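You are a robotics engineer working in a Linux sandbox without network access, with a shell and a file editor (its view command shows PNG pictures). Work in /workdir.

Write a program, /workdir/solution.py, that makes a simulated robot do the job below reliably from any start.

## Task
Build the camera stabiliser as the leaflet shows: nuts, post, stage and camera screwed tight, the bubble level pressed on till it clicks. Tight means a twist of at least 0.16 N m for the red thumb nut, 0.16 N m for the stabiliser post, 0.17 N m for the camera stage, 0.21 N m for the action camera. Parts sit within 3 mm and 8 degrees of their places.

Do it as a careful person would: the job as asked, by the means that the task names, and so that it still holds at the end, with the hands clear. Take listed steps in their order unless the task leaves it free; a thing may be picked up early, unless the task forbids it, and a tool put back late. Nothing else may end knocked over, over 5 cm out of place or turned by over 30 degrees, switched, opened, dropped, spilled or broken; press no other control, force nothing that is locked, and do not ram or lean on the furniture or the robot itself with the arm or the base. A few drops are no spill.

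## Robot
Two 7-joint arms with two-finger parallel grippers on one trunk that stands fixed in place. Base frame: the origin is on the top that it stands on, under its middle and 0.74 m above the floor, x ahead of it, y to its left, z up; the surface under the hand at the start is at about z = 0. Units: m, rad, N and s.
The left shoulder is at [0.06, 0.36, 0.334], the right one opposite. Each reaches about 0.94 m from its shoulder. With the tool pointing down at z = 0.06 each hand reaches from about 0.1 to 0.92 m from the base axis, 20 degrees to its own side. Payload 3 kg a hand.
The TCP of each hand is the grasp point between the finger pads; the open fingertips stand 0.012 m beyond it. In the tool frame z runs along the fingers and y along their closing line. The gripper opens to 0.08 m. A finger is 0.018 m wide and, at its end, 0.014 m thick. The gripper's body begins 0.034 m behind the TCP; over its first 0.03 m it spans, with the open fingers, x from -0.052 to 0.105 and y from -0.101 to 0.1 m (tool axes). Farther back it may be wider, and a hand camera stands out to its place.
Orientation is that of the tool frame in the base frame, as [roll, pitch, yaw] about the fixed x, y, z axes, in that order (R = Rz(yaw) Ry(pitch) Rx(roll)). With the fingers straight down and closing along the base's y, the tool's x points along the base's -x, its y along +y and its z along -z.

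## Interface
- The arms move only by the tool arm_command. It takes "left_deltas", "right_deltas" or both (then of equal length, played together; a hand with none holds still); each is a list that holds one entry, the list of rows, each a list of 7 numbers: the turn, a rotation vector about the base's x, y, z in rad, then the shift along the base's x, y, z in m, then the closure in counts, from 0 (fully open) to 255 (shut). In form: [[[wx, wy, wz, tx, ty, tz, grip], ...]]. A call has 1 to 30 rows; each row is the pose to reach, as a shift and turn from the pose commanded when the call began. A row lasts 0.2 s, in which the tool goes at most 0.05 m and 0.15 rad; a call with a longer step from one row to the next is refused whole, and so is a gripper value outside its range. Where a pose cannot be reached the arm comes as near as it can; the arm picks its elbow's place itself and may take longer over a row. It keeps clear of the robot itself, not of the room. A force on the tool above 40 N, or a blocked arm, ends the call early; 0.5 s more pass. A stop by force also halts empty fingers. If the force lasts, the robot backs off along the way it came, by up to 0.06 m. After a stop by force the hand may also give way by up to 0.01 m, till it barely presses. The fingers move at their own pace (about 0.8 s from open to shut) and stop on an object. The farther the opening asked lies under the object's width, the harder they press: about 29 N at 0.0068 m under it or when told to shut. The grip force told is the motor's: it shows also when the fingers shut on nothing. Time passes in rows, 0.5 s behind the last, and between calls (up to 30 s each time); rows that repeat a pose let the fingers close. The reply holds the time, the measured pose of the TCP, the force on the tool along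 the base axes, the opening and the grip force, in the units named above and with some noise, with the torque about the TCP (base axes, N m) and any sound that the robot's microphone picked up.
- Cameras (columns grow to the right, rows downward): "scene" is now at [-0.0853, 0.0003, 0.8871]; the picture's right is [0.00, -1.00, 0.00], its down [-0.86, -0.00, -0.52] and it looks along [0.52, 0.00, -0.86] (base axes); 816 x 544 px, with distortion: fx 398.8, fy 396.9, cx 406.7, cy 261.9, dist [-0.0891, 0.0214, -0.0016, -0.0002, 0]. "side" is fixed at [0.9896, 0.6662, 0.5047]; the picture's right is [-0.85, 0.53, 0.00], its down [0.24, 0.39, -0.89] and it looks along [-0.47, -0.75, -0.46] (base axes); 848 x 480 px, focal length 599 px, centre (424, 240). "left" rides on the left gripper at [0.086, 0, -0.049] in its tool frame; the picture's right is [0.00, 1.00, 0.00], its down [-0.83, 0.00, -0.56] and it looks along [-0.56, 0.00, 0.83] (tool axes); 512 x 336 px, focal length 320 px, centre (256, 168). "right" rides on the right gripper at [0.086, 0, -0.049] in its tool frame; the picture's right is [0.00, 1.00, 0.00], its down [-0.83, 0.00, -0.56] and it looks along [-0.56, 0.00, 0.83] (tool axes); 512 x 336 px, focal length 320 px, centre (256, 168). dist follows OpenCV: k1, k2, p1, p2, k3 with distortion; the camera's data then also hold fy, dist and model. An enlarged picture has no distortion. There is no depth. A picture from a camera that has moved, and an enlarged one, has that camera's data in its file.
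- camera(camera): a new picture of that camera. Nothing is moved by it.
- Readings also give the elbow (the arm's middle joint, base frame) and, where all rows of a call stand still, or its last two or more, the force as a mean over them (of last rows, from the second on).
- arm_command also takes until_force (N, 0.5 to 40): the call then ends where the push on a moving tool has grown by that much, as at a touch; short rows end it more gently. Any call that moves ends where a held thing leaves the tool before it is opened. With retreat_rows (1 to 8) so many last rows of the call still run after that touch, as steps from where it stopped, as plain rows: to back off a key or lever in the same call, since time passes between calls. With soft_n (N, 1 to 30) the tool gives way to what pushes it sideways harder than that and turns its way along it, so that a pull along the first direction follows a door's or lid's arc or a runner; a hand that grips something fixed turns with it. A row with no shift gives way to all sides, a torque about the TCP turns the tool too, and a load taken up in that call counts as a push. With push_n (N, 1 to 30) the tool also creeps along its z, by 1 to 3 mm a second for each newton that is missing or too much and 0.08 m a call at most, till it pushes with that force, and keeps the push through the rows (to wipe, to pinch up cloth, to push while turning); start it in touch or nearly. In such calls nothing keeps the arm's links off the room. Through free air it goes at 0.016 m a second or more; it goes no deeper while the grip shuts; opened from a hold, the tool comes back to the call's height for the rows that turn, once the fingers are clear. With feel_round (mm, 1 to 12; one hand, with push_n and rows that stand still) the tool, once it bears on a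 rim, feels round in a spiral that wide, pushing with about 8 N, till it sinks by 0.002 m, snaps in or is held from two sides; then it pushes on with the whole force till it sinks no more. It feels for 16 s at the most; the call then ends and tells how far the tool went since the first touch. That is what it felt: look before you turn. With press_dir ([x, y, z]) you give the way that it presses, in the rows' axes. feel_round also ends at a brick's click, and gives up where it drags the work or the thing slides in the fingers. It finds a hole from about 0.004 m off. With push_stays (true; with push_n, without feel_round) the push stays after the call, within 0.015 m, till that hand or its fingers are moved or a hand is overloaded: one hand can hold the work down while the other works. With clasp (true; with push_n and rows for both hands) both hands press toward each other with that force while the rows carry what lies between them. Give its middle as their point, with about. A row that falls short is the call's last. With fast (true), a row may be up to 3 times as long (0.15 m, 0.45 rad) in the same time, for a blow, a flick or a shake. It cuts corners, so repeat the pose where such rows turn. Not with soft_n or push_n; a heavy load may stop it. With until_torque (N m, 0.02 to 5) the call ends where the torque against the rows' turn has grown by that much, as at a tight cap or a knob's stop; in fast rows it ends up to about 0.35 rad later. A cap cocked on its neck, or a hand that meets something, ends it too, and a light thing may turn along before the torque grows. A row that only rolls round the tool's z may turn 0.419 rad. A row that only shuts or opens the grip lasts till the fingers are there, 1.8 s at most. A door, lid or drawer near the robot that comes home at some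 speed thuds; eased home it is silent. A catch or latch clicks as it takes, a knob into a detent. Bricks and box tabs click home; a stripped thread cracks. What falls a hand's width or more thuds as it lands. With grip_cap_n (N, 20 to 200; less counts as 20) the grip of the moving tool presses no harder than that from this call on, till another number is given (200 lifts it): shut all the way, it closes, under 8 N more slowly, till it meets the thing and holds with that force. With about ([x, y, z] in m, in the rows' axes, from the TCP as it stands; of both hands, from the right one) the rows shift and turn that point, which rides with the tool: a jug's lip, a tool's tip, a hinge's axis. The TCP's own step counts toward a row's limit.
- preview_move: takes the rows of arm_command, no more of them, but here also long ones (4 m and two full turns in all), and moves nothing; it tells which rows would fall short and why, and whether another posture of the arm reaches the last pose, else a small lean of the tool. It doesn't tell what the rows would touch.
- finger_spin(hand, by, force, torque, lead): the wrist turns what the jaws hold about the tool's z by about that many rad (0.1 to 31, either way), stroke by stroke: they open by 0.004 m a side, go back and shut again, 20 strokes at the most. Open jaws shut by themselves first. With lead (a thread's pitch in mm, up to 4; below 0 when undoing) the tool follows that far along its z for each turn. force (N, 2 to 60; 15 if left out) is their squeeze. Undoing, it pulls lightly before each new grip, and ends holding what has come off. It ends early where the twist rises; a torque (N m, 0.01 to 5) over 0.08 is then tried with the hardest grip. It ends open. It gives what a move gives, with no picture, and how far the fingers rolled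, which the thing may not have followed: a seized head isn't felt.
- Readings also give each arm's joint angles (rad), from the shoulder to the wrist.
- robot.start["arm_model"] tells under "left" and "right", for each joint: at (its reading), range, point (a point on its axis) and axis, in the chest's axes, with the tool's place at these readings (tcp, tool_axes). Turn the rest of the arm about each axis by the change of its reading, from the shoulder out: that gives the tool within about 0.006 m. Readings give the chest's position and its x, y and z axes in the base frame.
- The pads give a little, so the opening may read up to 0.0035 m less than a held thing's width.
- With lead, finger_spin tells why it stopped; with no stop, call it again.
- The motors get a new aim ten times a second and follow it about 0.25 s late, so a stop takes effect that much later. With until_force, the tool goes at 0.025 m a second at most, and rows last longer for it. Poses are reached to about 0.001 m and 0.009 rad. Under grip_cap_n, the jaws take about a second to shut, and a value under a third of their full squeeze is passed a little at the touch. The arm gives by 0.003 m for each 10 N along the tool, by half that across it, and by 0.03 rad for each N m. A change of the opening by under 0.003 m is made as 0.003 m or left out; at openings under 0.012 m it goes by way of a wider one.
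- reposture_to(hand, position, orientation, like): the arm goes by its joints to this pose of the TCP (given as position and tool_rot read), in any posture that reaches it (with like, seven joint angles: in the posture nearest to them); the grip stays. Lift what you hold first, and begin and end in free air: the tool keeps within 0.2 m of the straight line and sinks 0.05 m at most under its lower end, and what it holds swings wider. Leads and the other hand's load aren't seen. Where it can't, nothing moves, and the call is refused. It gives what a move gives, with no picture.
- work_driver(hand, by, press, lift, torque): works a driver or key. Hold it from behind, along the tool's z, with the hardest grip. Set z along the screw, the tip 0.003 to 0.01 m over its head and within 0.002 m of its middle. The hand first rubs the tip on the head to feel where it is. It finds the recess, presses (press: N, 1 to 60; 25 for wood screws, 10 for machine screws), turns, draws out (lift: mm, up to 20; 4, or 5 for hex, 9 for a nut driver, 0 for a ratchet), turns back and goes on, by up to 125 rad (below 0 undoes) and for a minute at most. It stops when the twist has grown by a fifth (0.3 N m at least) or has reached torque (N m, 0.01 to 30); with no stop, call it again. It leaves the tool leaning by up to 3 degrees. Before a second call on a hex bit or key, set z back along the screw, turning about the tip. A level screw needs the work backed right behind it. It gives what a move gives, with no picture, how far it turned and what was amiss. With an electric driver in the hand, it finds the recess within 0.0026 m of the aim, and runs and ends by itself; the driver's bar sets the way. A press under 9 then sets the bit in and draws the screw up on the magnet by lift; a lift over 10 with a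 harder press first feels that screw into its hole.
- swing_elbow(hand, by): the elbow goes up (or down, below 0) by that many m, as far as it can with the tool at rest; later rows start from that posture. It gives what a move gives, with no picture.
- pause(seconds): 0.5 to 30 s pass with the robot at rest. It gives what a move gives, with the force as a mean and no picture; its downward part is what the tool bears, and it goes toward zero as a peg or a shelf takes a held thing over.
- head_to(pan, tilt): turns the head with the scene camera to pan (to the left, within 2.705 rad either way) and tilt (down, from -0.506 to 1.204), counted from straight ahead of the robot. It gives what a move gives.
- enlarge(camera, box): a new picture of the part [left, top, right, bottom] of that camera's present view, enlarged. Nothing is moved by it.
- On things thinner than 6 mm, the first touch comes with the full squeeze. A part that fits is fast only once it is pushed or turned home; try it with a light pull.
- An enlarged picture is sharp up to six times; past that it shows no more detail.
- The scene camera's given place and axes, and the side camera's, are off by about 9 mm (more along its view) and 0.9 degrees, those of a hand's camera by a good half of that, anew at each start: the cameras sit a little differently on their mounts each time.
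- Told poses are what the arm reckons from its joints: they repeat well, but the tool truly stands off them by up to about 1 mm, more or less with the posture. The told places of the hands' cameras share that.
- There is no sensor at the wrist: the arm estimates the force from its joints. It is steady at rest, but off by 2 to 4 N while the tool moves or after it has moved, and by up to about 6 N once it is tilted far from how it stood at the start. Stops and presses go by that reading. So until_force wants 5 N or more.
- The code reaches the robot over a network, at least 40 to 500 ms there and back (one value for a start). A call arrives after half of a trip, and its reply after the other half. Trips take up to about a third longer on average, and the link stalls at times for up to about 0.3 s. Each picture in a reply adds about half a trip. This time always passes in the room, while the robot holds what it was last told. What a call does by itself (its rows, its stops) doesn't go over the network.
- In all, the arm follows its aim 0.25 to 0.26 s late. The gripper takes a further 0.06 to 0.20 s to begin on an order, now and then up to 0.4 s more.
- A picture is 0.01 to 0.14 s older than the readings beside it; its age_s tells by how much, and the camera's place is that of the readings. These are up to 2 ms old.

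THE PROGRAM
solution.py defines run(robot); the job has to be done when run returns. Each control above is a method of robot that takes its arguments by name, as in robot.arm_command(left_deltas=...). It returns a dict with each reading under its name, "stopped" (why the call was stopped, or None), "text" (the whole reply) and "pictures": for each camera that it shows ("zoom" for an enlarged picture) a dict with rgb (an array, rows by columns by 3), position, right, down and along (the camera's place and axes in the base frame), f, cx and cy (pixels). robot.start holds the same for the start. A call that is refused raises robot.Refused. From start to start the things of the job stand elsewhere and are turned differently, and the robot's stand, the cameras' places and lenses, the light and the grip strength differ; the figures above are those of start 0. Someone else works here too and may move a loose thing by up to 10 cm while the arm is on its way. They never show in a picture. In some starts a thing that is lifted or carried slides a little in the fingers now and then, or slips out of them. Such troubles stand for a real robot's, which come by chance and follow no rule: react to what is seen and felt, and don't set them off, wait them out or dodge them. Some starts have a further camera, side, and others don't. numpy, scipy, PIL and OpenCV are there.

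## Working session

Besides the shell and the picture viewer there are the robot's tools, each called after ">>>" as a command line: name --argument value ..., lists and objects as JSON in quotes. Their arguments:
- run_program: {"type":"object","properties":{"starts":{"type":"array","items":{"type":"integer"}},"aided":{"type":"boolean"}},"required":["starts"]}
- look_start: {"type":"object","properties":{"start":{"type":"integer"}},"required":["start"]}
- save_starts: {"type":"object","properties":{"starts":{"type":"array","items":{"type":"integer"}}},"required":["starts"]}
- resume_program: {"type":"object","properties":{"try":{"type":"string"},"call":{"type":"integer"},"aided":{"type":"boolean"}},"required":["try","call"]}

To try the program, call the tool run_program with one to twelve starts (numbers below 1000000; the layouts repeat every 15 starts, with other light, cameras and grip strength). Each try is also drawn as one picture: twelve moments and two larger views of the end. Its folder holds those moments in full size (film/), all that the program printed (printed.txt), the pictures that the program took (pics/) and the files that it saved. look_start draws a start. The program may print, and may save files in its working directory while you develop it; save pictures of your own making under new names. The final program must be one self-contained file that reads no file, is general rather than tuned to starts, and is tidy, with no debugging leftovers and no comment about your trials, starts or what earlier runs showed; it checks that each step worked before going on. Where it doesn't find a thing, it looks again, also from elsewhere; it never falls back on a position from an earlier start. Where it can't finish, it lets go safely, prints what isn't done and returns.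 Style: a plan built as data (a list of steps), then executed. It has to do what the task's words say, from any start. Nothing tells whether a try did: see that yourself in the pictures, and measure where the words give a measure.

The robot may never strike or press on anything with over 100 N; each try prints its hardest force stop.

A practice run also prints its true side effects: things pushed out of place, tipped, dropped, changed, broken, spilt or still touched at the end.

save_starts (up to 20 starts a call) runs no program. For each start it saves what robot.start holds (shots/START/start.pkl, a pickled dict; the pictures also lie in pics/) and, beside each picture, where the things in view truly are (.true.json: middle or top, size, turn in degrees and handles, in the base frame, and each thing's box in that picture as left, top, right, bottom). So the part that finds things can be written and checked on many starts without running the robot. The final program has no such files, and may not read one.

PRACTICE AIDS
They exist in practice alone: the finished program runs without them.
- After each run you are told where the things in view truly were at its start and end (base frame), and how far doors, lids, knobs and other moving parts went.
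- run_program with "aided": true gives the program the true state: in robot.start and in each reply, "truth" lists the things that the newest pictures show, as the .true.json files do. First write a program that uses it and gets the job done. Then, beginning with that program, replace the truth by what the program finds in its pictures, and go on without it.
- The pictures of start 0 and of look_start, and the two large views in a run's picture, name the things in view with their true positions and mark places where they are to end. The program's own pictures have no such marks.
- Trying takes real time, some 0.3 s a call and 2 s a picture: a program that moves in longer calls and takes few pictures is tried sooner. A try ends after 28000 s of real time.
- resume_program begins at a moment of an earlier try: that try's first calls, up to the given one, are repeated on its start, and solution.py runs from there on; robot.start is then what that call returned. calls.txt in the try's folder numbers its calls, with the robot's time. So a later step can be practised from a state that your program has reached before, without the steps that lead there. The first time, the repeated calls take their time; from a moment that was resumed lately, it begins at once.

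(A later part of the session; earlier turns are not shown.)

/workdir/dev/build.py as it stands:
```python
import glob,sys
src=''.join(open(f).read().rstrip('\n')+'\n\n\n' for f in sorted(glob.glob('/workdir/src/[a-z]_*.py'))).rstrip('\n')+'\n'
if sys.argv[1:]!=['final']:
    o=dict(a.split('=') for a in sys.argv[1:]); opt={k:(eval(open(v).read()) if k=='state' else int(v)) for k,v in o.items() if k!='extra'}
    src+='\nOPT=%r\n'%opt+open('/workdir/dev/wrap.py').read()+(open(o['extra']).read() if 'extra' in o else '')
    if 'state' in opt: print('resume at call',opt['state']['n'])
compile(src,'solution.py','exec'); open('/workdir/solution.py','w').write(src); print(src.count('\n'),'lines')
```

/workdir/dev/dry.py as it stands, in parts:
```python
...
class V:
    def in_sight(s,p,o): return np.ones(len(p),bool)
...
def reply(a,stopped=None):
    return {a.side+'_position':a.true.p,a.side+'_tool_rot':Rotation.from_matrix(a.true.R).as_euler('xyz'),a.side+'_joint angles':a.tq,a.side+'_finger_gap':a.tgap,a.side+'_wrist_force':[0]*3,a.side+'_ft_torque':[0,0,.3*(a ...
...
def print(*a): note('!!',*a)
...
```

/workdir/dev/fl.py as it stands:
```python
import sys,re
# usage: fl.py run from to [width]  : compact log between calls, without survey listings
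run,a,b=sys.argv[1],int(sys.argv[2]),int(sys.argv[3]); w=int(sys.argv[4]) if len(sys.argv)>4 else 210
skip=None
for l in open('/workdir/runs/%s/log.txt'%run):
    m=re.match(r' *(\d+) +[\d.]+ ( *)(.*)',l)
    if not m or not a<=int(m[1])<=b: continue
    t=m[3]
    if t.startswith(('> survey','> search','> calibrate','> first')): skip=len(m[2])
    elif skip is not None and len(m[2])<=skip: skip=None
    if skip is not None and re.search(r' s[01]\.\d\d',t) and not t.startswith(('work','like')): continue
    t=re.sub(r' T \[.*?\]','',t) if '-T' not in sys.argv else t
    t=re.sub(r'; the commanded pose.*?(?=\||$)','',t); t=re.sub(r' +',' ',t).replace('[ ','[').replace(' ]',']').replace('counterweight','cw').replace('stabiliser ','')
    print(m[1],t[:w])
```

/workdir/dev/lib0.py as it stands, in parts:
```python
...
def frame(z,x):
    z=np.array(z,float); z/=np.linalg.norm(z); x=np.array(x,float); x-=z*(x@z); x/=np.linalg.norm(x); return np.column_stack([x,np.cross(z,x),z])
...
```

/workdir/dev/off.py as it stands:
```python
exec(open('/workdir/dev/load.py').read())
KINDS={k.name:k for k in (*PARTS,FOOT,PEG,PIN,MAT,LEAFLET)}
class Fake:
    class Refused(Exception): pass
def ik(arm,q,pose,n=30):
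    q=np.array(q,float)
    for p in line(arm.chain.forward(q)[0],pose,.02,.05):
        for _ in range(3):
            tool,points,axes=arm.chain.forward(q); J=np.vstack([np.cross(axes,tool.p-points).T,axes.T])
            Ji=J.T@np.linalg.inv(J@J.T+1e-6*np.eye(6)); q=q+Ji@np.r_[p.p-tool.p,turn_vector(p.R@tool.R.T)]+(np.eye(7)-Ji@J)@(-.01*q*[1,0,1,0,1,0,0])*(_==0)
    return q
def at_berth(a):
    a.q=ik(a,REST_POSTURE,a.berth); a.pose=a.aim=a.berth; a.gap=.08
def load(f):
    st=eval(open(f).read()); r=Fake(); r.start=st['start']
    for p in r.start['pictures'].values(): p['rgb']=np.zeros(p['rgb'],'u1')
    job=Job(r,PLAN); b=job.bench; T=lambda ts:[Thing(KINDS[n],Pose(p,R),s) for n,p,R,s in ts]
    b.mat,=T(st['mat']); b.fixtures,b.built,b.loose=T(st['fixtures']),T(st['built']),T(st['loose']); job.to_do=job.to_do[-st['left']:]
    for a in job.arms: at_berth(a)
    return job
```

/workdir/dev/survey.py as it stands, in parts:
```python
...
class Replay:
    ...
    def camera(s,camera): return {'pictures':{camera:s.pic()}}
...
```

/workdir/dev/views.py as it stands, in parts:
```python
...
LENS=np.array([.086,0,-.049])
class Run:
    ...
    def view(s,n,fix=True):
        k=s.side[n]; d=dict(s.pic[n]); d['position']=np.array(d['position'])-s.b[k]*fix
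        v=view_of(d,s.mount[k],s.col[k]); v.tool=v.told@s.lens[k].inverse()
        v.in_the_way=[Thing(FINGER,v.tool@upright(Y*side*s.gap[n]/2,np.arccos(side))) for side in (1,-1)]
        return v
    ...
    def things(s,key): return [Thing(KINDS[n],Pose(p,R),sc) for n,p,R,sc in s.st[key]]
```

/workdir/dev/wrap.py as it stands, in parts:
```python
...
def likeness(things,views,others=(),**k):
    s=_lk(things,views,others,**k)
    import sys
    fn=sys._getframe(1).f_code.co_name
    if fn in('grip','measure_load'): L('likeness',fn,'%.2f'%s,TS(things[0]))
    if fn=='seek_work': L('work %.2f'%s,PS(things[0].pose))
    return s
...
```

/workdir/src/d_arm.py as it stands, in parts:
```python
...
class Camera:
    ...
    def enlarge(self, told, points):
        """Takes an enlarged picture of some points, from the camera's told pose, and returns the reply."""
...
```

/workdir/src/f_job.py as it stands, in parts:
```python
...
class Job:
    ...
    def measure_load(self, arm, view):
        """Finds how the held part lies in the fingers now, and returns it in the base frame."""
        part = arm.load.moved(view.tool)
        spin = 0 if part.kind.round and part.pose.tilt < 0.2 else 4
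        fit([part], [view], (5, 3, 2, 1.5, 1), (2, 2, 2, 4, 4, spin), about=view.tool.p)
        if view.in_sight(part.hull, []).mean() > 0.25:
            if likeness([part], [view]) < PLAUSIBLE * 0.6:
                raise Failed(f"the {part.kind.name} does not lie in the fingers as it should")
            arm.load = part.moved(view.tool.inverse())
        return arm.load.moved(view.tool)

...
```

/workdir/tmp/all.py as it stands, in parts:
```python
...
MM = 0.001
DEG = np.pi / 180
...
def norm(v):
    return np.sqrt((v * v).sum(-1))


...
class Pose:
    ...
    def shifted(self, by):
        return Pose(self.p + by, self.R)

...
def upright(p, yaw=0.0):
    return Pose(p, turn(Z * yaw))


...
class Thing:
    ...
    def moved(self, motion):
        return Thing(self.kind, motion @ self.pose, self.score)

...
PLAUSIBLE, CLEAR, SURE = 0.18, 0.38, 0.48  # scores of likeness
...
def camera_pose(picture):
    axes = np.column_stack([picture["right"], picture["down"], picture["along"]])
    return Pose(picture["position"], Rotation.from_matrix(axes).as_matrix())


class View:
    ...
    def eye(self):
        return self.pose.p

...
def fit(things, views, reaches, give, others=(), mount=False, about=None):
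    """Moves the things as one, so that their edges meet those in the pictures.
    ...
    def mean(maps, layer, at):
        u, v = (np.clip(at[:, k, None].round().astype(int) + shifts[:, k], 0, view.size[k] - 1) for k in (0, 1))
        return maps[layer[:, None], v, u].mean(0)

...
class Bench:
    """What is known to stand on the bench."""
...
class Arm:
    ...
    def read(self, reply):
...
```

View /workdir/tmp/a.png

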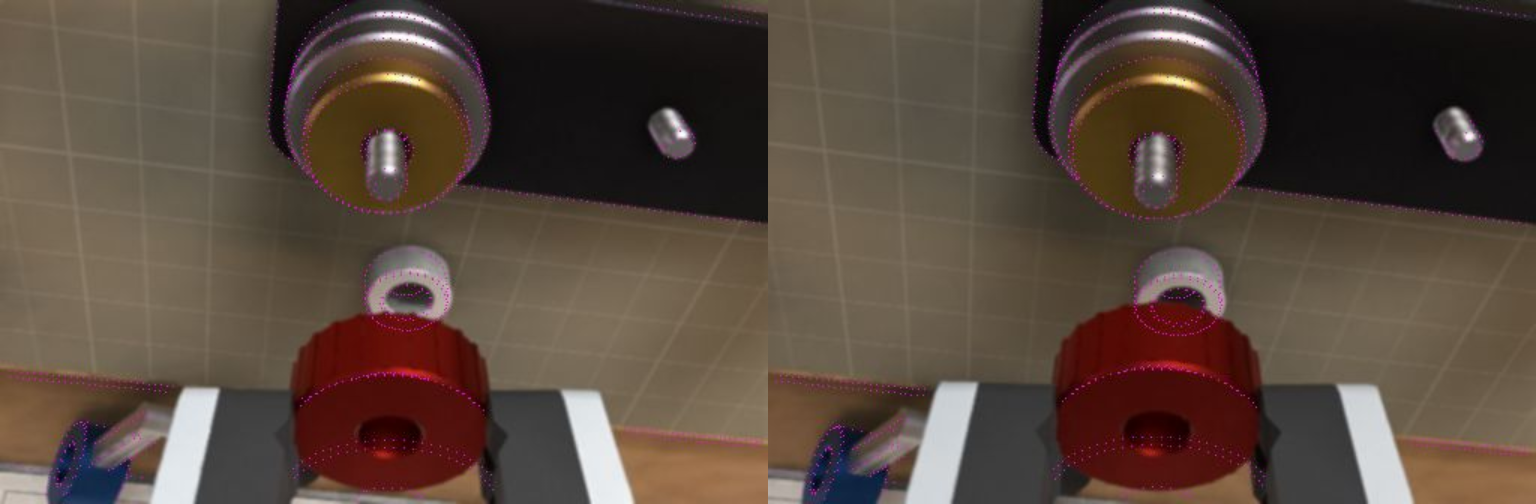

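```bash
cd /workdir; cat > tmp/ml.py <<'E'
exec(open('/workdir/dev/views.py').read())
np.set_printoptions(precision=1,suppress=True,linewidth=200)
ds=sorted(glob.glob('/workdir/runs/025_*'))[int(sys.argv[1])::2]
for d in ds:
    r=Run(os.path.basename(d)); b=Bench(); b.mat,=r.things('mat')
    for l in r.log:
        m=re.match(r' *(\d+) +[\d.]+ +likeness measure_load (\S+) (.*?) \[(.*?)\] yaw (\S+) tilt (\S+) s(\S+) \| err \[(.*?)\] true yaw (\S+) tilt (\S+)',l)
        if not m or float(m[6])>6: continue
        kind=KINDS[m[3]]; v=r.view(int(m[1])); p=np.array(m[4].split(),float)*MM; err=np.array(m[8].split(),float)*MM
        out=[]
        for dz in (0,4,8):
            t=Thing(kind,upright(p-Z*dz*MM,float(m[5])*DEG))
            fit([t],[v],(5,3,2,1.5,1),(2,2,2,4,4,0 if kind.round else 4),about=v.tool.p)
            out.append((likeness([t],[v]),(t.centre-(p+kind.centre*[0,0,1]-err))*1000))
        k=int(np.argmax([o[0] for o in out]))
        print('ALT' if k and out[k][0]>1.1*out[0][0] else '   ',d[-2:],m[1],kind.name[:14],m[2],' | '.join('%.2f %s'%o for o in out),flush=True)
E
(python tmp/ml.py 0 > tmp/ml0.txt 2>&1 &  python tmp/ml.py 1 > tmp/ml1.txt 2>&1; wait); cat tmp/ml0.txt tmp/ml1.txt | wc -l; cat tmp/ml0.txt tmp/ml1.txt | grep -v "^   "; cat tmp/ml0.txt tmp/ml1.txt | sort -k5 | awk '{print $3,$4,$5,$6}' | head -0; cat tmp/ml0.txt | sed -n 1,22p
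```

```text
252
ALT 57 224 red thumb nut 0.30 0.36 [-1.8 -0.9  7.7] | 0.83 [ 1.2 -0.5  0.1] | 0.80 [ 0.4 -0.7 -0.5]
ALT 57 226 red thumb nut 0.35 0.35 [-1.6 -0.4  8.9] | 0.83 [ 1.4 -0.2  0.9] | 0.80 [ 0.7 -0.3  0.4]
ALT 57 228 red thumb nut 0.36 0.36 [-0.4 -1.2  8.9] | 0.14 [-1.1 -1.2  4.9] | 0.83 [ 1.3 -0.9  0.3]
ALT 57 238 red thumb nut 0.30 0.30 [-0.9 -1.5  8.9] | 0.82 [ 1.2 -0.7  0.9] | 0.80 [ 0.6 -1.   0.5]
ALT 57 778 bubble level 0.50 0.51 [-0.9 -0.6  0. ] | 0.57 [-0.1  0.5 -1.1] | 0.10 [-1.4 -2.4 -9.9]
ALT 61 750 bubble level 0.42 0.43 [2.9 1.1 0.5] | 0.48 [ 2.3  0.6 -0. ] | 0.17 [ 0.7  0.5 -4.9]
ALT 58 743 bubble level 0.58 0.49 [-1.6 -1.   0.6] | 0.62 [-0.7  0.2 -0.7] | 0.10 [-2.4 -3.  -9.6]
ALT 58 745 bubble level 0.58 0.54 [-1.5 -1.   0.3] | 0.62 [-1.  -0.  -0.7] | 0.10 [-2.1 -2.8 -9.7]
ALT 60 97 large counterw 0.29 0.19 [ 0.7  0.6 -2.4] | 0.27 [ 1.4  1.  -4. ] | 0.27 [ 1.7  1.1 -4.9]
ALT 62 689 bubble level 0.52 0.48 [-1.7 -2.1  1.8] | 0.58 [-1.1 -0.7  0.6] | 0.09 [-2.1 -3.3 -8.4]
ALT 62 691 bubble level 0.55 0.55 [-1.3 -2.9  1.8] | 0.61 [-0.9 -1.6  0.6] | 0.09 [-2.7 -5.2 -7.7]
ALT 64 379 bubble level 0.19 0.37 [0. 2. 1.] | 0.43 [-0.1  0.6 -0.2] | 0.14 [ 0.3  2.8 -9. ]
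ALT 64 708 bubble level 0.41 0.38 [-0.4 -0.9  0.6] | 0.46 [ 0.3  0.3 -0.6] | 0.10 [-0.9 -1.7 -8.6]
ALT 68 694 action camera 0.10 0.12 [ 4.1 -0.5 20.1] | 0.15 [ 4.1 -0.6 16.4] | 0.19 [ 3.6 -0.5 11.2]
    57 54 large counterw 0.59 0.60 [ 0.6 -0.9 -0.1] | 0.61 [ 0.8 -0.8 -0.3] | 0.12 [ 0.4 -0.7 -8.1]
    57 74 large counterw 0.65 0.64 [ 0.3 -1.7 -0.3] | 0.63 [ 0.4 -1.6 -0.4] | 0.08 [ 0.8 -1.8 -8.2]
    57 109 large counterw 0.64 0.61 [ 0.6 -0.7 -0.5] | 0.60 [ 0.7 -0.7 -0.6] | 0.13 [ 0.8 -0.8 -8.5]
    57 128 large counterw 0.64 0.64 [-0.5 -1.5 -0. ] | 0.64 [-0.3 -1.5 -0.1] | 0.14 [-0.5 -1.5 -7.5]
    57 165 small counterw 0.85 0.85 [ 0.3 -1.5 -0.3] | 0.84 [ 0.7 -1.4 -0.6] | 0.20 [ 0.1 -1.3 -8.3]
    57 167 small counterw 0.85 0.85 [ 0.2 -1.5  0.7] | 0.84 [ 0.6 -1.5  0.4] | 0.18 [ 0.2 -1.6 -7.3]
    57 186 small counterw 0.89 0.88 [ 0.7 -0.7  0.6] | 0.26 [ 1.  -0.8 -5.1] | 0.23 [ 1.4 -0.5 -8.4]
    57 203 small counterw 0.84 0.85 [-0.7 -0.7 -0.1] | 0.84 [-0.3 -0.6 -0.4] | 0.16 [-0.7  0.  -8.2]
ALT 57 224 red thumb nut 0.30 0.36 [-1.8 -0.9  7.7] | 0.83 [ 1.2 -0.5  0.1] | 0.80 [ 0.4 -0.7 -0.5]
ALT 57 226 red thumb nut 0.35 0.35 [-1.6 -0.4  8.9] | 0.83 [ 1.4 -0.2  0.9] | 0.80 [ 0.7 -0.3  0.4]
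ALT 57 228 red thumb nut 0.36 0.36 [-0.4 -1.2  8.9] | 0.14 [-1.1 -1.2  4.9] | 0.83 [ 1.3 -0.9  0.3]
ALT 57 238 red thumb nut 0.30 0.30 [-0.9 -1.5  8.9] | 0.82 [ 1.2 -0.7  0.9] | 0.80 [ 0.6 -1.   0.5]
    57 334 red thumb nut 0.80 0.82 [ 1.1 -0.6 -0.2] | 0.37 [ 1.8  0.9 -2.2] | 0.18 [-0.2 -0.2 -7.7]
    57 352 red thumb nut 0.73 0.73 [ 0.2 -0.2  0.6] | 0.16 [ 1.2 -0.9 -4.7] | 0.16 [ 1.5  0.  -9.2]
    57 425 stabiliser pos 0.66 0.65 [-0.8 -0.3  0.7] | 0.63 [-0.2  0.1 -0.2] | 0.41 [ 0.2  0.3 -6.1]
    57 482 bearing ring 0.74 0.74 [0.1 0.2 0.7] | 0.75 [0.6 0.  0.3] | 0.12 [ 0.4 -0.1 -7.3]
    57 522 gimbal handle 0.30 0.29 [24.7 -8.5  0.3] | 0.26 [24.1 -7.6 -0.3] | 0.13 [22.2 -8.7 -5.2]
    57 556 top collar 0.71 0.70 [-0.1  0.9  0.4] | 0.70 [ 0.9  0.5 -0.5] | 0.13 [-0.8  2.1 -9.3]
    57 558 top collar 0.69 0.69 [-0.2 -0.1  1. ] | 0.69 [ 0.7 -0.4  0.1] | 0.14 [-0.9  1.2 -8.5]
    57 562 top collar 0.70 0.68 [-0.6  0.3  0.9] | 0.70 [ 0.4 -0.1  0. ] | 0.12 [-2.2  1.4 -8.7]
    57 581 camera stage 0.64 0.63 [ 0.3 -0.  -0.1] | 0.63 [ 0.2 -0.3 -1.4] | 0.21 [ 0.3 -0.  -7.6]
    57 615 camera stage 0.53 0.53 [-0.5 -0.2  0.8] | 0.20 [ 2.   1.1 -1.9] | 0.16 [-0.9 -0.8 -8.3]
```

```bash
cd /workdir; python dev/fl.py 025_start68 689 716 190 | grep -v "^[0-9]* work 0"; ls runs/025_start68/v069*
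```

```text
689 . l n5 g19 _force=8 p [589.3 191.2 41.2] yaw -2.7 tilt 0.4 F [-1.8, 1.3, 3.2] gap 74.0 gf 0 el 0.53 q 
690 . l n1 g255 p [589.3 191.2 41.3] yaw -2.7 tilt 0.4 F [-1.4, 1.0, 3.4] gap 59.9 gf 29 el 0.53 q 
690 grasp [589.2 191.1 42.2] yaw 177.4 tilt 180.0 gap 74 margin 18 cost 0.00 load [0.4 -0. 29.3] yaw 90.0 tilt 179.6
691 . l n3 g255 p [588.9 191.1 61.1] yaw -2.7 tilt 0.4 F [-2.6, 0.3, 0.3] gap 59.7 gf 29 el 0.54 q 
692 . l n2 g255 p [589. 191.3 96.1] yaw -2.7 tilt 0.4 F [-1.6, 1.5, -0.3] gap 59.7 gf 27 el 0.56 q 
692 cpu fetch 53
693 . l n11 g255 p [495.8 -99.7 281.6] yaw -5.5 tilt 0.7 F [-1.3, 0.2, 1.1] gap 59.4 gf 27 el 0.58 q [-0.1 0.6 1.1 1.8 -0.5 1.1 1.1] 
693 > thread_on left 
693 > line_up left 
694 likeness measure_load 0.10 action camera [495.4 -99.4 252.3] yaw 85.1 tilt 2.1 s0.66 | err [0.6 -0. 21.3] true yaw 85.0 tilt 1
694 FAILED the action camera does not lie in the fingers as it should
694 FAILED the action camera does not lie in the fingers as it should
694 > free_hands
695 . l n2 g255 p [496.3 -99.3 298.] yaw -5.5 tilt 0.7 F [-2.1, 1.2, 0.3] gap 59.4 gf 28 el 0.58 q 
695 > lay_down left
696 . l n10 g255 p [590.4 191.2 77.5] yaw -5.5 tilt 0.4 F [-1.7, 2.2, 2.9] gap 0.0 gf 23 el 0.54 q [-0.6 0.7 0.8 2.1 -0.8 0.7 0.8] stopped in row 10: the held thing left the tool; 
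696 FAILED the action camera slipped out of the fingers
697 . l n1 g216 p [590.3 190.9 77.5] yaw -5.5 tilt 0.3 F [-1.7, 2.1, 2.7] gap 11.9 gf 0 el 0.54 q 
698 . l n3 g216 p [590.3 191.8 132.4] yaw -5.4 tilt 0.4 F [0.2, 0.6, 0.8] gap 11.9 gf 0 el 0.58 q 
698 > survey
699 . l n7 g216 p [590.2 190.9 380.2] yaw -5.5 tilt 0.4 F [-1.3, 1.7, 2.8] gap 11.9 gf 0 el 0.64 q 
700 . l repo n1 g0 p [360.2 620.2 359.6] yaw 34.5 tilt 0.2 F [-1.4, -0.6, 0.2] gap 11.9 gf 0 el 0.65 q 
702 === STEP 17 screw on the camera wall 2139
702 > fetch 
702 > examine left action camera
703 . l n13 g0 p [534.7 151.9 179.6] yaw -0.1 tilt 0.4 F [-0.8, 0.4, 1.4] gap 79.9 gf 0 el 0.63 q [0.2 0.1 0.2 2.3 -0. 0.7 0.4] 
705 . l n13 g0 p [582.5 172.9 145.7] yaw -90.3 tilt 0.1 F [-1.8, 0.7, 1.9] gap 79.9 gf 0 el 0.61 q [-0. 0.3 0.4 2.2 -0.2 0.6 -1.1] 
706 action camera [577.7 151.3 12.2] yaw 88.8 tilt 0.0 s0.57 | err [0. 0.2 -0.6] true yaw 88.0 tilt 0
706 cpu examine 11
706 > grip left action camera 
707 . l n13 g19 p [578.1 150.3 97.8] yaw -1.0 tilt 0.3 F [-1.3, 1.0, 4.2] gap 74.0 gf 0 el 0.59 q [0.3 0.4 0.1 2.2 -0.1 0.6 0.4] 
708 likeness grip 0.65 action camera [577.4 151.3 12.1] yaw 88.5 tilt 0.0 s0.57 | err [-0.3 0.2 -0.8] true yaw 88.0 tilt 0
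709 . l n1 g19 p [577.2 150.4 87.9] yaw -1.1 tilt 0.2 F [-3.5, 0.3, 2.7] gap 74.0 gf 0 el 0.59 q 
710 . l n5 g19 _force=8 p [577.5 150.6 42.4] yaw -1.1 tilt 0.2 F [-0.6, 2.5, 1.0] gap 74.0 gf 0 el 0.56 q 
711 . l n1 g255 p [577.5 151. 42.3] yaw -1.1 tilt 0.2 F [-0.4, 2.8, 1.2] gap 60.2 gf 29 el 0.56 q 
711 grasp [577.7 151.3 42.2] yaw 178.8 tilt 180.0 gap 74 margin 18 cost 0.00 load [0.1 0. 30.2] yaw 90.4 tilt 179.8
712 . l n3 g255 p [577.6 151.2 61.9] yaw -1.1 tilt 0.2 F [-2.1, -0.4, 0.8] gap 60.2 gf 29 el 0.57 q 
713 . l n2 g255 p [577.2 150.9 97.] yaw -1.1 tilt 0.3 F [-1.4, 1.8, 0.7] gap 60.2 gf 29 el 0.59 q 
713 cpu fetch 11
714 . l n10 g255 p [495.4 -99.7 283.2] yaw -4.7 tilt 0.6 F [-0.6, -0.1, 1.5] gap 59.9 gf 29 el 0.61 q [0.6 0.3 0.3 1.8 -0.1 1.1 0.8] 
714 > thread_on left 
714 > line_up left 
715 likeness measure_load 0.85 action camera [495.6 -99. 252.2] yaw 85.3 tilt 0.9 s0.57 | err [0.2 0.6 -0.7] true yaw 85.0 tilt 0
715 tip [495.9 -99.1 207.5] home [495.6 -99.2 232.5] yaw 174.6 tilt 179.4 load [0.1 0. 31.] yaw 90.0 tilt 179.4 foot [495.9 -99.1 12.] yaw 88.6 tilt 0.0
716 . l n5 g255 p [495.9 -99.9 241.9] yaw -5.2 tilt 0.7 F [-1.6, 1.0, 0.7] gap 59.9 gf 29 el 0.60 q 
runs/025_start68/v0690_126_grip.jpg
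runs/025_start68/v0694_127_failed_line_up.jpg
```

```bash
cd /workdir; cat > tmp/e4.py <<'E'
import sys; sys.path.insert(0,'/workdir/dev'); from ed import ed
ed('f_job','''        """Finds how the held part lies in the fingers now, and returns it in the base frame."""
        part = arm.load.moved(view.tool)
        spin = 0 if part.kind.round and part.pose.tilt < 0.2 else 4
        fit([part], [view], (5, 3, 2, 1.5, 1), (2, 2, 2, 4, 4, spin), about=view.tool.p)
        if view.in_sight(part.hull, []).mean() > 0.25:
            if likeness([part], [view]) < PLAUSIBLE * 0.6:
''','''        """Finds how the held part lies in the fingers now, for it may have slid, and returns it in the base frame."""
        found = []
        for slid in (0, 4 * MM, 8 * MM):
            part = arm.load.moved(view.tool.shifted(-Z * slid))
            spin = 0 if part.kind.round and part.pose.tilt < 0.2 else 4
            fit([part], [view], (5, 3, 2, 1.5, 1), (2, 2, 2, 4, 4, spin), about=view.tool.p)
            found.append((likeness([part], [view]) * (0.88 if slid else 1), part))
        score, part = max(found, key=lambda f: f[0])
        if view.in_sight(part.hull, []).mean() > 0.25:
            if score < PLAUSIBLE * 0.6:
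''')
E
python tmp/e4.py; cat dev/dry.py | head -40
```

```text
exec(open('/workdir/dev/off.py').read())
import traceback
def fit(*a,**k): return Pose()
def likeness(*a,**k): return .5
def slide(view,t,*a): t.score=1-abs(t.pose.p[2])*.1-abs(wrapped(t.pose.yaw-(J.pending or t).pose.yaw))*.01
class V:
    def in_sight(s,p,o): return np.ones(len(p),bool)
def snap(s,p):
    v=V(); v.tool=s.pose; v.pose=s.pose@s.lens; v.eye=v.pose.p; return v
Arm.snap=snap
def examine(s,arm,t):
    f=s.look(arm,around(t.centre,.12),.17+1.5*t.kind.radius,t); s.look(arm,around(t.centre,.03),.13+1.5*t.kind.radius,t,f)
    if t.pose.tilt<4*DEG: t.pose=t.pose.turned(swing(t.pose.axis,Z),t.centre)
    t.pose=t.pose.shifted(-Z*s.bench.height_over_ground(t.kind,t.pose)*(t.pose.p[2]<.05))
Eyes.examine=examine; Eyes.calibrate=lambda s,a:None
def survey(s):
    for a in s.arms: a.park()
Eyes.relate=lambda s,p,v:p; Eyes.survey=survey; Eyes.search=lambda s,k:None
OUT=[]
def note(*a): OUT.append(' '.join(map(str,a)))
_g=Job.grip
def grip(s,arm,t,g,c):
    s.robot.width=g.width-.001; s.robot.rolled=0; note(arm.side[0]+':%s@%d,%d/t%.0f lean%.0f m%.0f'%(t.kind.name.split()[-1][:4],*t.centre[:2]*1000,t.pose.tilt/DEG,angle_between(g.pose.axis,-Z)/DEG,g.margin*1000)) if VERB or t.pose.tilt>.9 or g.margin<.01 or t.kind is HANDLE else 0
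    return _g(s,arm,t,g,c)
Job.grip=grip
_l=Job.lay_down
def lay_down(s,arm):
    _l(s,arm); t=s.bench.loose[-1]; note('-> %d,%d/t%.0f'%(*t.centre[:2]*1000,t.pose.tilt/DEG))
Job.lay_down=lay_down
_t=Job.thread_on
def thread_on(s,arm,st):
    if st.kind is HANDLE: note('[handle yaw %.0f tool %s]'%(wrapped(arm.load.moved(arm.pose).pose.yaw-s.bench.foot.pose.yaw)/DEG,arm.pose.axis.round(1)))
    return _t(s,arm,st)
Job.thread_on=thread_on
def reply(a,stopped=None):
    return {a.side+'_position':a.true.p,a.side+'_tool_rot':Rotation.from_matrix(a.true.R).as_euler('xyz'),a.side+'_joint angles':a.tq,a.side+'_finger_gap':a.tgap,a.side+'_wrist_force':[0]*3,a.side+'_ft_torque':[0,0,.3*(a.tgap==getattr(J.robot,'width',0) and J.robot.rolled>J.to_do[0].turns*2*np.pi>0)],'text':'click','stopped':stopped}
def arm_command(s,**k):
    a=next(a for a in J.arms if a.side+'_deltas' in k); base=a.true; stopped=None
    for r in k[a.side+'_deltas'][0]:
        p=Pose(base.p+r[3:6],turn(r[:3])@base.R); roll=lean_and_roll(a.true,p)[1]
```

```bash
cd /workdir; timeout 500 python dev/dry.py runs/020_start17/state02.txt 2>&1 | tail -25 | cut -c1-200; python dev/build.py stop=2
```

```text
020_start17 -> 558,-316/t0 !! screw on the post: the stabiliser post does not go onto its pin -> 448,-222/t0 !! screw on the post: the stabiliser post does not go onto its pin -> 568,-252/t0 !! screw 
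2234 lines
```

>>> run_program --starts '[59]' --aided true

```text
start 59: the program ran to its end; ended at 34 s after 11 calls; force stops 0; side effects: none; picture: runs/026_start59/film.png
truly, at the start (base frame, m): large counterweight middle [0.278, -0.369, 0.005], turned -67.0 degrees; large counterweight middle [0.416, -0.383, 0.017], turned -41.0 degrees; small counterweight middle [0.625, -0.323, 0.017], turned 87.0 degrees; large counterweight middle [0.374, -0.205, 0.017], turned -16.0 degrees; large counterweight middle [0.563, -0.314, 0.017], turned -178.0 degrees; small counterweight middle [0.643, -0.143, 0.017], turned 179.0 degrees; bearing ring middle [0.674, 0.064, 0.011], turned 155.0 degrees; gimbal handle middle [0.408, 0.047, 0.026], turned 29.0 degrees; top collar middle [0.456, 0.22, 0.018], turned -134.0 degrees; red thumb nut middle [0.564, -0.427, 0.019], turned -50.0 degrees; red thumb nut middle [0.569, -0.169, 0.019], turned 161.0 degrees; stabiliser post middle [0.41, 0.1, 0.095], turned 90.0 degrees; camera stage middle [0.509, 0.139, 0.026], turned 134.0 degrees; action camera middle [0.61, 0.086, 0.032], turned 111.0 degrees; bubble level middle [0.556, -0.118, 0.019], turned 142.0 degrees; stabiliser foot middle [0.495, -0.1, 0.039], turned 90.0 degrees
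truly, at the end (base frame, m): large counterweight middle [0.278, -0.369, 0.005], turned -67.0 degrees; large counterweight middle [0.416, -0.383, 0.017], turned -41.0 degrees; small counterweight middle [0.625, -0.323, 0.017], turned 87.0 degrees; large counterweight middle [0.374, -0.205, 0.017], turned -16.0 degrees; large counterweight middle [0.563, -0.314, 0.017], turned -178.0 degrees; small counterweight middle [0.643, -0.143, 0.017], turned 179.0 degrees; bearing ring middle [0.674, 0.064, 0.011], turned 155.0 degrees; gimbal handle middle [0.408, 0.047, 0.026], turned 29.0 degrees; top collar middle [0.456, 0.22, 0.018], turned -134.0 degrees; red thumb nut middle [0.564, -0.427, 0.019], turned -50.0 degrees; red thumb nut middle [0.569, -0.169, 0.019], turned 161.0 degrees; stabiliser post middle [0.41, 0.1, 0.095], turned 90.0 degrees; camera stage middle [0.509, 0.139, 0.026], turned 134.0 degrees; action camera middle [0.61, 0.086, 0.032], turned 111.0 degrees; bubble level middle [0.556, -0.118, 0.019], turned 142.0 degrees; stabiliser foot middle [0.495, -0.1, 0.039], turned 90.0 degrees
y", line 1389, in look
    return arm.snap(points)
           ~~~~~~~~^^^^^^^^
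  File "solution.py", line 1118, in snap
    self.read(reply)
    ~~~~~~~~~^^^^^^^
  File "solution.py", line 1046, in read
    self.pose = Pose(own("position"), Rotation.from_euler("xyz", own("tool_rot")).as_matrix())
                     ~~~^^^^^^^^^^^^
  File "solution.py", line 1044, in own
    return np.array(reply[f"{self.side}_{name}"])
                    ~~~~~^^^^^^^^^^^^^^^^^^^^^^^
KeyError: 'left_position'

left 20 t 33.6 wall 48
```

```bash
cd /workdir; cat > tmp/c61.py <<'E'
exec(open('/workdir/dev/views.py').read())
np.set_printoptions(precision=2,suppress=True,linewidth=200)
res={}
for name in sorted(glob.glob('runs/025_*')):
  r=Run(name[5:]); pose={}; ctx={}; c=None
  for l in r.log:
        m=re.match(r' *(\d+) +[\d.]+ +> (\w+)',l)
        if m: c=m[2]
        m=re.match(r' *(\d+) +[\d.]+ +\. (\w) .* p \[(.*?)\] yaw (\S+) tilt (\S+)',l)
        if m: pose[int(m[1])+1]=np.array(m[3].split(),float); ctx[int(m[1])+1]=c
        m=re.match(r' *(\d+) +[\d.]+ +likeness measure_load',l)
        if m: ctx[int(m[1])]='load/'+c
  for k in 'lr':
    A=[];y=[];cs=[]
    for n in r.pic:
        if r.side.get(n)!=k or n not in pose: continue
        told=camera_pose(r.pic[n]); R=told.R@r.lens[k].R.T
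        d=told.p*1000-pose[n]-R@LENS*1000
        if norm(d)>20: continue
        A.append(np.c_[R,np.eye(3)]); y.append(d); cs.append(ctx[n])
    A=np.vstack(A); y=np.concatenate(y); x=np.linalg.lstsq(A,y,rcond=None)[0]
    for c,e in zip(cs,(y-A@x).reshape(-1,3)): res.setdefault(c,[]).append(e)
for c,e in res.items():
    e=np.array(e); h=norm(e[:,:2]); print(c,len(e),'rms',e.std(0),'horizontal pct',np.percentile(h,[50,90,99,100]))
E
python tmp/c61.py; cat runs/026_start59/pics/*zoom.json | tail -30 | tr -d '\n ' | cut -c1-600
```

```text
calibrate 190 rms [0.21 0.18 0.19] horizontal pct [0.22 0.42 0.74 1.08]
examine 521 rms [0.19 0.19 0.19] horizontal pct [0.2  0.41 0.67 1.28]
grip 276 rms [0.16 0.16 0.17] horizontal pct [0.2  0.35 0.43 0.54]
load/line_up 230 rms [0.2  0.2  0.24] horizontal pct [0.21 0.42 0.67 1.25]
sight 217 rms [0.17 0.18 0.2 ] horizontal pct [0.2  0.37 0.55 0.64]
load/grip 63 rms [0.18 0.21 0.19] horizontal pct [0.23 0.43 0.67 0.81]
search 42 rms [0.19 0.14 0.21] horizontal pct [0.19 0.35 0.44 0.47]
{"position":[-0.0835,-0.0001,0.8889],"right":[-0.0011,-1.0,0.0],"down":[-0.8424,0.001,-0.5389],"along":[0.5389,-0.0006,-0.8424],"f":603.1,"cx":408.0,"cy":235.1,"age_s":0.069}{"position":[-0.0835,-0.0001,0.8889],"right":[-0.0011,-1.0,0.0],"down":[-0.8424,0.001,-0.5389],"along":[0.5389,-0.0006,-0.8424],"f":1110.6,"cx":85.1,"cy":266.3,"age_s":0.082}{"position":[-0.0835,-0.0001,0.8889],"right":[-0.0011,-1.0,0.0],"down":[-0.8424,0.001,-0.5389],"along":[0.5389,-0.0006,-0.8424],"f":1127.3,"cx":548.4,"cy":266.8,"age_s":0.083}{"position":[0.3506,-0.0947,0.2586],"right":[-0.0028,1.0,0.0069],"down":[0.82
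```

```bash
cd /workdir; cat > tmp/e5.py <<'E'
import sys; sys.path.insert(0,'/workdir/dev'); from ed import ed
ed('d_arm','''        """Takes an enlarged picture of some points, from the camera's told pose, and returns the reply."""
''','''        """An enlarged picture of some points, from the camera's told pose."""
''','''        return self.robot.enlarge(camera=self.name, box=box)
''','''        return self.robot.enlarge(camera=self.name, box=box)["pictures"]["zoom"]
''','''        reply = self.camera.enlarge(self.pose @ self.lens, points)
        self.read(reply)
        picture = reply["pictures"]["zoom"]
''','''        picture = self.camera.enlarge(self.pose @ self.lens, points)
''')
ed('f_job','''        reply = self.head.enlarge(self.head_pose, centre + np.outer((-0.5, 0.5), Y * width))
        return self.head.view(reply["pictures"]["zoom"])
''','''        return self.head.view(self.head.enlarge(self.head_pose, centre + np.outer((-0.5, 0.5), Y * width)))
''')
E
python tmp/e5.py; sed -n '/def snap/,/return self.camera.balance/p' src/d_arm.py; sed -n 36,80p dev/dry.py
```

```text
    def snap(self, points):
        """A view of some points from the hand, placed by the arm's own reckoning."""
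        picture = self.camera.enlarge(self.pose @ self.lens, points)
        tool = Pose(self.pose.p, camera_pose(picture).R @ self.lens.R.T)
        view = self.camera.view({**picture, "position": tool(HAND_CAMERA)})
        view.tool = tool
        view.in_the_way = [Thing(FINGER, view.tool @ upright(Y * side * self.gap / 2, np.arccos(side)))
                           for side in (1, -1)]
        return self.camera.balance(view)
    return {a.side+'_position':a.true.p,a.side+'_tool_rot':Rotation.from_matrix(a.true.R).as_euler('xyz'),a.side+'_joint angles':a.tq,a.side+'_finger_gap':a.tgap,a.side+'_wrist_force':[0]*3,a.side+'_ft_torque':[0,0,.3*(a.tgap==getattr(J.robot,'width',0) and J.robot.rolled>J.to_do[0].turns*2*np.pi>0)],'text':'click','stopped':stopped}
def arm_command(s,**k):
    a=next(a for a in J.arms if a.side+'_deltas' in k); base=a.true; stopped=None
    for r in k[a.side+'_deltas'][0]:
        p=Pose(base.p+r[3:6],turn(r[:3])@base.R); roll=lean_and_roll(a.true,p)[1]
        if 'until_torque' in k:
            s.rolled+=roll
            if s.rolled>J.to_do[0].turns*2*np.pi>0: stopped='torque'; break
        a.tq=ik(a,a.tq,p); a.true=p; a.low=min(a.low,a.chain.forward(a.tq)[1][3][2])
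        if ((a.tq<a.chain.range[:,0])|(a.tq>a.chain.range[:,1])).any() and not OUT[-1].startswith('LIMIT'): note('LIMIT',a.tq.round(1),p.p.round(2))
        a.tgap=s.width if r[6]==255 else .08*(1-r[6]/255)
    return reply(a,stopped)
def reposture_to(s,hand,**k):
    a=next(a for a in J.arms if a.side==hand); a.tq=ik(a,REST_POSTURE,a.berth); a.true=a.berth; return reply(a)
Fake.arm_command=arm_command; Fake.reposture_to=reposture_to
VERB='-v' in sys.argv
print_=print
def print(*a): note('!!',*a)
def start(f):
    global J
    J=load(f); OUT.clear(); note(f.split('/')[1])
    for a in J.arms: a.tgap=.08; a.low=1; a.read(J.robot.reposture_to(hand=a.side))
    return J
if __name__=='__main__' and not globals().get('LIB'):
  for f in [a for a in sys.argv[1:] if a[0]!='-']:
    start(f); t0=time.time()
    try: J.carry_out()
    except Exception: note(traceback.format_exc())
    print_(*OUT,'| left',len(J.to_do),'elbow %.2f %.2f'%tuple(a.low for a in J.arms),'cpu %.0f'%(time.time()-t0),flush=True)
```

```bash
cd /workdir; sed -i "s/a.side+'_wrist_force':\[0\]\*3/a.side+'_wrist_force':[0,0,-20]/" dev/dry.py; timeout 500 python dev/dry.py runs/020_start17/state02.txt 2>&1 | tail -25 | cut -c1-700; python dev/build.py stop=2
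```

```text
020_start17 -> 558,-316/t0 l:hand@291,260/t87 lean20 m18 [handle yaw -165 tool [ 0.2 -0.9 -0.4]] l:came@559,175/t90 lean50 m18 -> 595,290/t0 -> 563,307/t0 | left 0 elbow 0.52 0.49 cpu 34
2231 lines
```

>>> run_program --starts '[59]' --aided true

```text
start 59: the program ran to its end; ended at 81 s after 45 calls; force stops 0; side effects: none; picture: runs/027_start59/film.png
truly, at the start (base frame, m): large counterweight middle [0.278, -0.369, 0.005], turned -67.0 degrees; large counterweight middle [0.416, -0.383, 0.017], turned -41.0 degrees; small counterweight middle [0.625, -0.323, 0.017], turned 87.0 degrees; large counterweight middle [0.374, -0.205, 0.017], turned -16.0 degrees; large counterweight middle [0.563, -0.314, 0.017], turned -178.0 degrees; small counterweight middle [0.643, -0.143, 0.017], turned 179.0 degrees; bearing ring middle [0.674, 0.064, 0.011], turned 155.0 degrees; gimbal handle middle [0.408, 0.047, 0.026], turned 29.0 degrees; top collar middle [0.456, 0.22, 0.018], turned -134.0 degrees; red thumb nut middle [0.564, -0.427, 0.019], turned -50.0 degrees; red thumb nut middle [0.569, -0.169, 0.019], turned 161.0 degrees; stabiliser post middle [0.41, 0.1, 0.095], turned 90.0 degrees; camera stage middle [0.509, 0.139, 0.026], turned 134.0 degrees; action camera middle [0.61, 0.086, 0.032], turned 111.0 degrees; bubble level middle [0.556, -0.118, 0.019], turned 142.0 degrees; stabiliser foot middle [0.495, -0.1, 0.039], turned 90.0 degrees
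truly, at the end (base frame, m): large counterweight middle [0.278, -0.369, 0.005], turned -67.0 degrees; large counterweight middle [0.416, -0.383, 0.017], turned -41.0 degrees; small counterweight middle [0.625, -0.323, 0.017], turned 87.0 degrees; large counterweight middle [0.374, -0.205, 0.017], turned -16.0 degrees; large counterweight middle [0.563, -0.314, 0.017], turned -178.0 degrees; small counterweight middle [0.643, -0.143, 0.017], turned 179.0 degrees; bearing ring middle [0.674, 0.064, 0.011], turned 155.0 degrees; gimbal handle middle [0.408, 0.047, 0.026], turned 29.0 degrees; top collar middle [0.456, 0.22, 0.018], turned -134.0 degrees; red thumb nut middle [0.564, -0.427, 0.019], turned -50.0 degrees; red thumb nut middle [0.569, -0.169, 0.019], turned 161.0 degrees; stabiliser post middle [0.41, 0.1, 0.095], turned 90.0 degrees; camera stage middle [0.509, 0.139, 0.026], turned 134.0 degrees; action camera middle [0.61, 0.086, 0.032], turned 111.0 degrees; bubble level middle [0.556, -0.118, 0.019], turned 142.0 degrees; stabiliser foot middle [0.495, -0.1, 0.039], turned 90.0 degrees
left 19 t 81.0 wall 80
```

```bash
cd /workdir && grep -A4 " mount " runs/027_start59/log.txt | head -40; wc -l src/*.py; ls runs | tail -5
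```

```text
   25   51.5   mount [ 0.1  5.5 11.3] [ 0.1 -0.2  0.5] [123.6 111.7  91.4]
   25   51.5   mat [504.7 -99.6   0. ] yaw 90.0 tilt 0.0 s0.55
   25   51.5   leaflet [283.3  18.6   0.1] yaw 99.1 tilt 0.0 s0.47
   25   51.5   wooden peg [418.3 176.1  12. ] yaw -2.8 tilt 0.0 s0.58
   25   51.5   stabiliser foot [495.2 -99.7  12. ] yaw 89.9 tilt 0.0 s0.00 | err [ 0.2  0.3 -0.1] true yaw 90.0 tilt 0
--
   45   81.0   mount [ 1.7  1.9 -2.5] [-0.4 -0.2 -0.6] [131.9 110.5  83.9]
   45   81.0   mat [504.7 -99.6   0. ] yaw 90.0 tilt 0.0 s0.55
   45   81.0   leaflet [283.3  18.6   0.1] yaw 99.1 tilt 0.0 s0.47
   45   81.0   wooden peg [418.3 176.1  12. ] yaw -2.8 tilt 0.0 s0.58
   45   81.0   stabiliser foot [ 495.5 -100.3   12. ] yaw 89.9 tilt 0.0 s0.00 | err [ 0.5 -0.3 -0.1] true yaw 90.0 tilt 0
   218 src/a_geometry.py
   168 src/b_parts.py
   448 src/c_vision.py
   311 src/d_arm.py
   108 src/e_grasps.py
   854 src/f_job.py
  2107 total
025_start66
025_start67
025_start68
026_start59
027_start59
```

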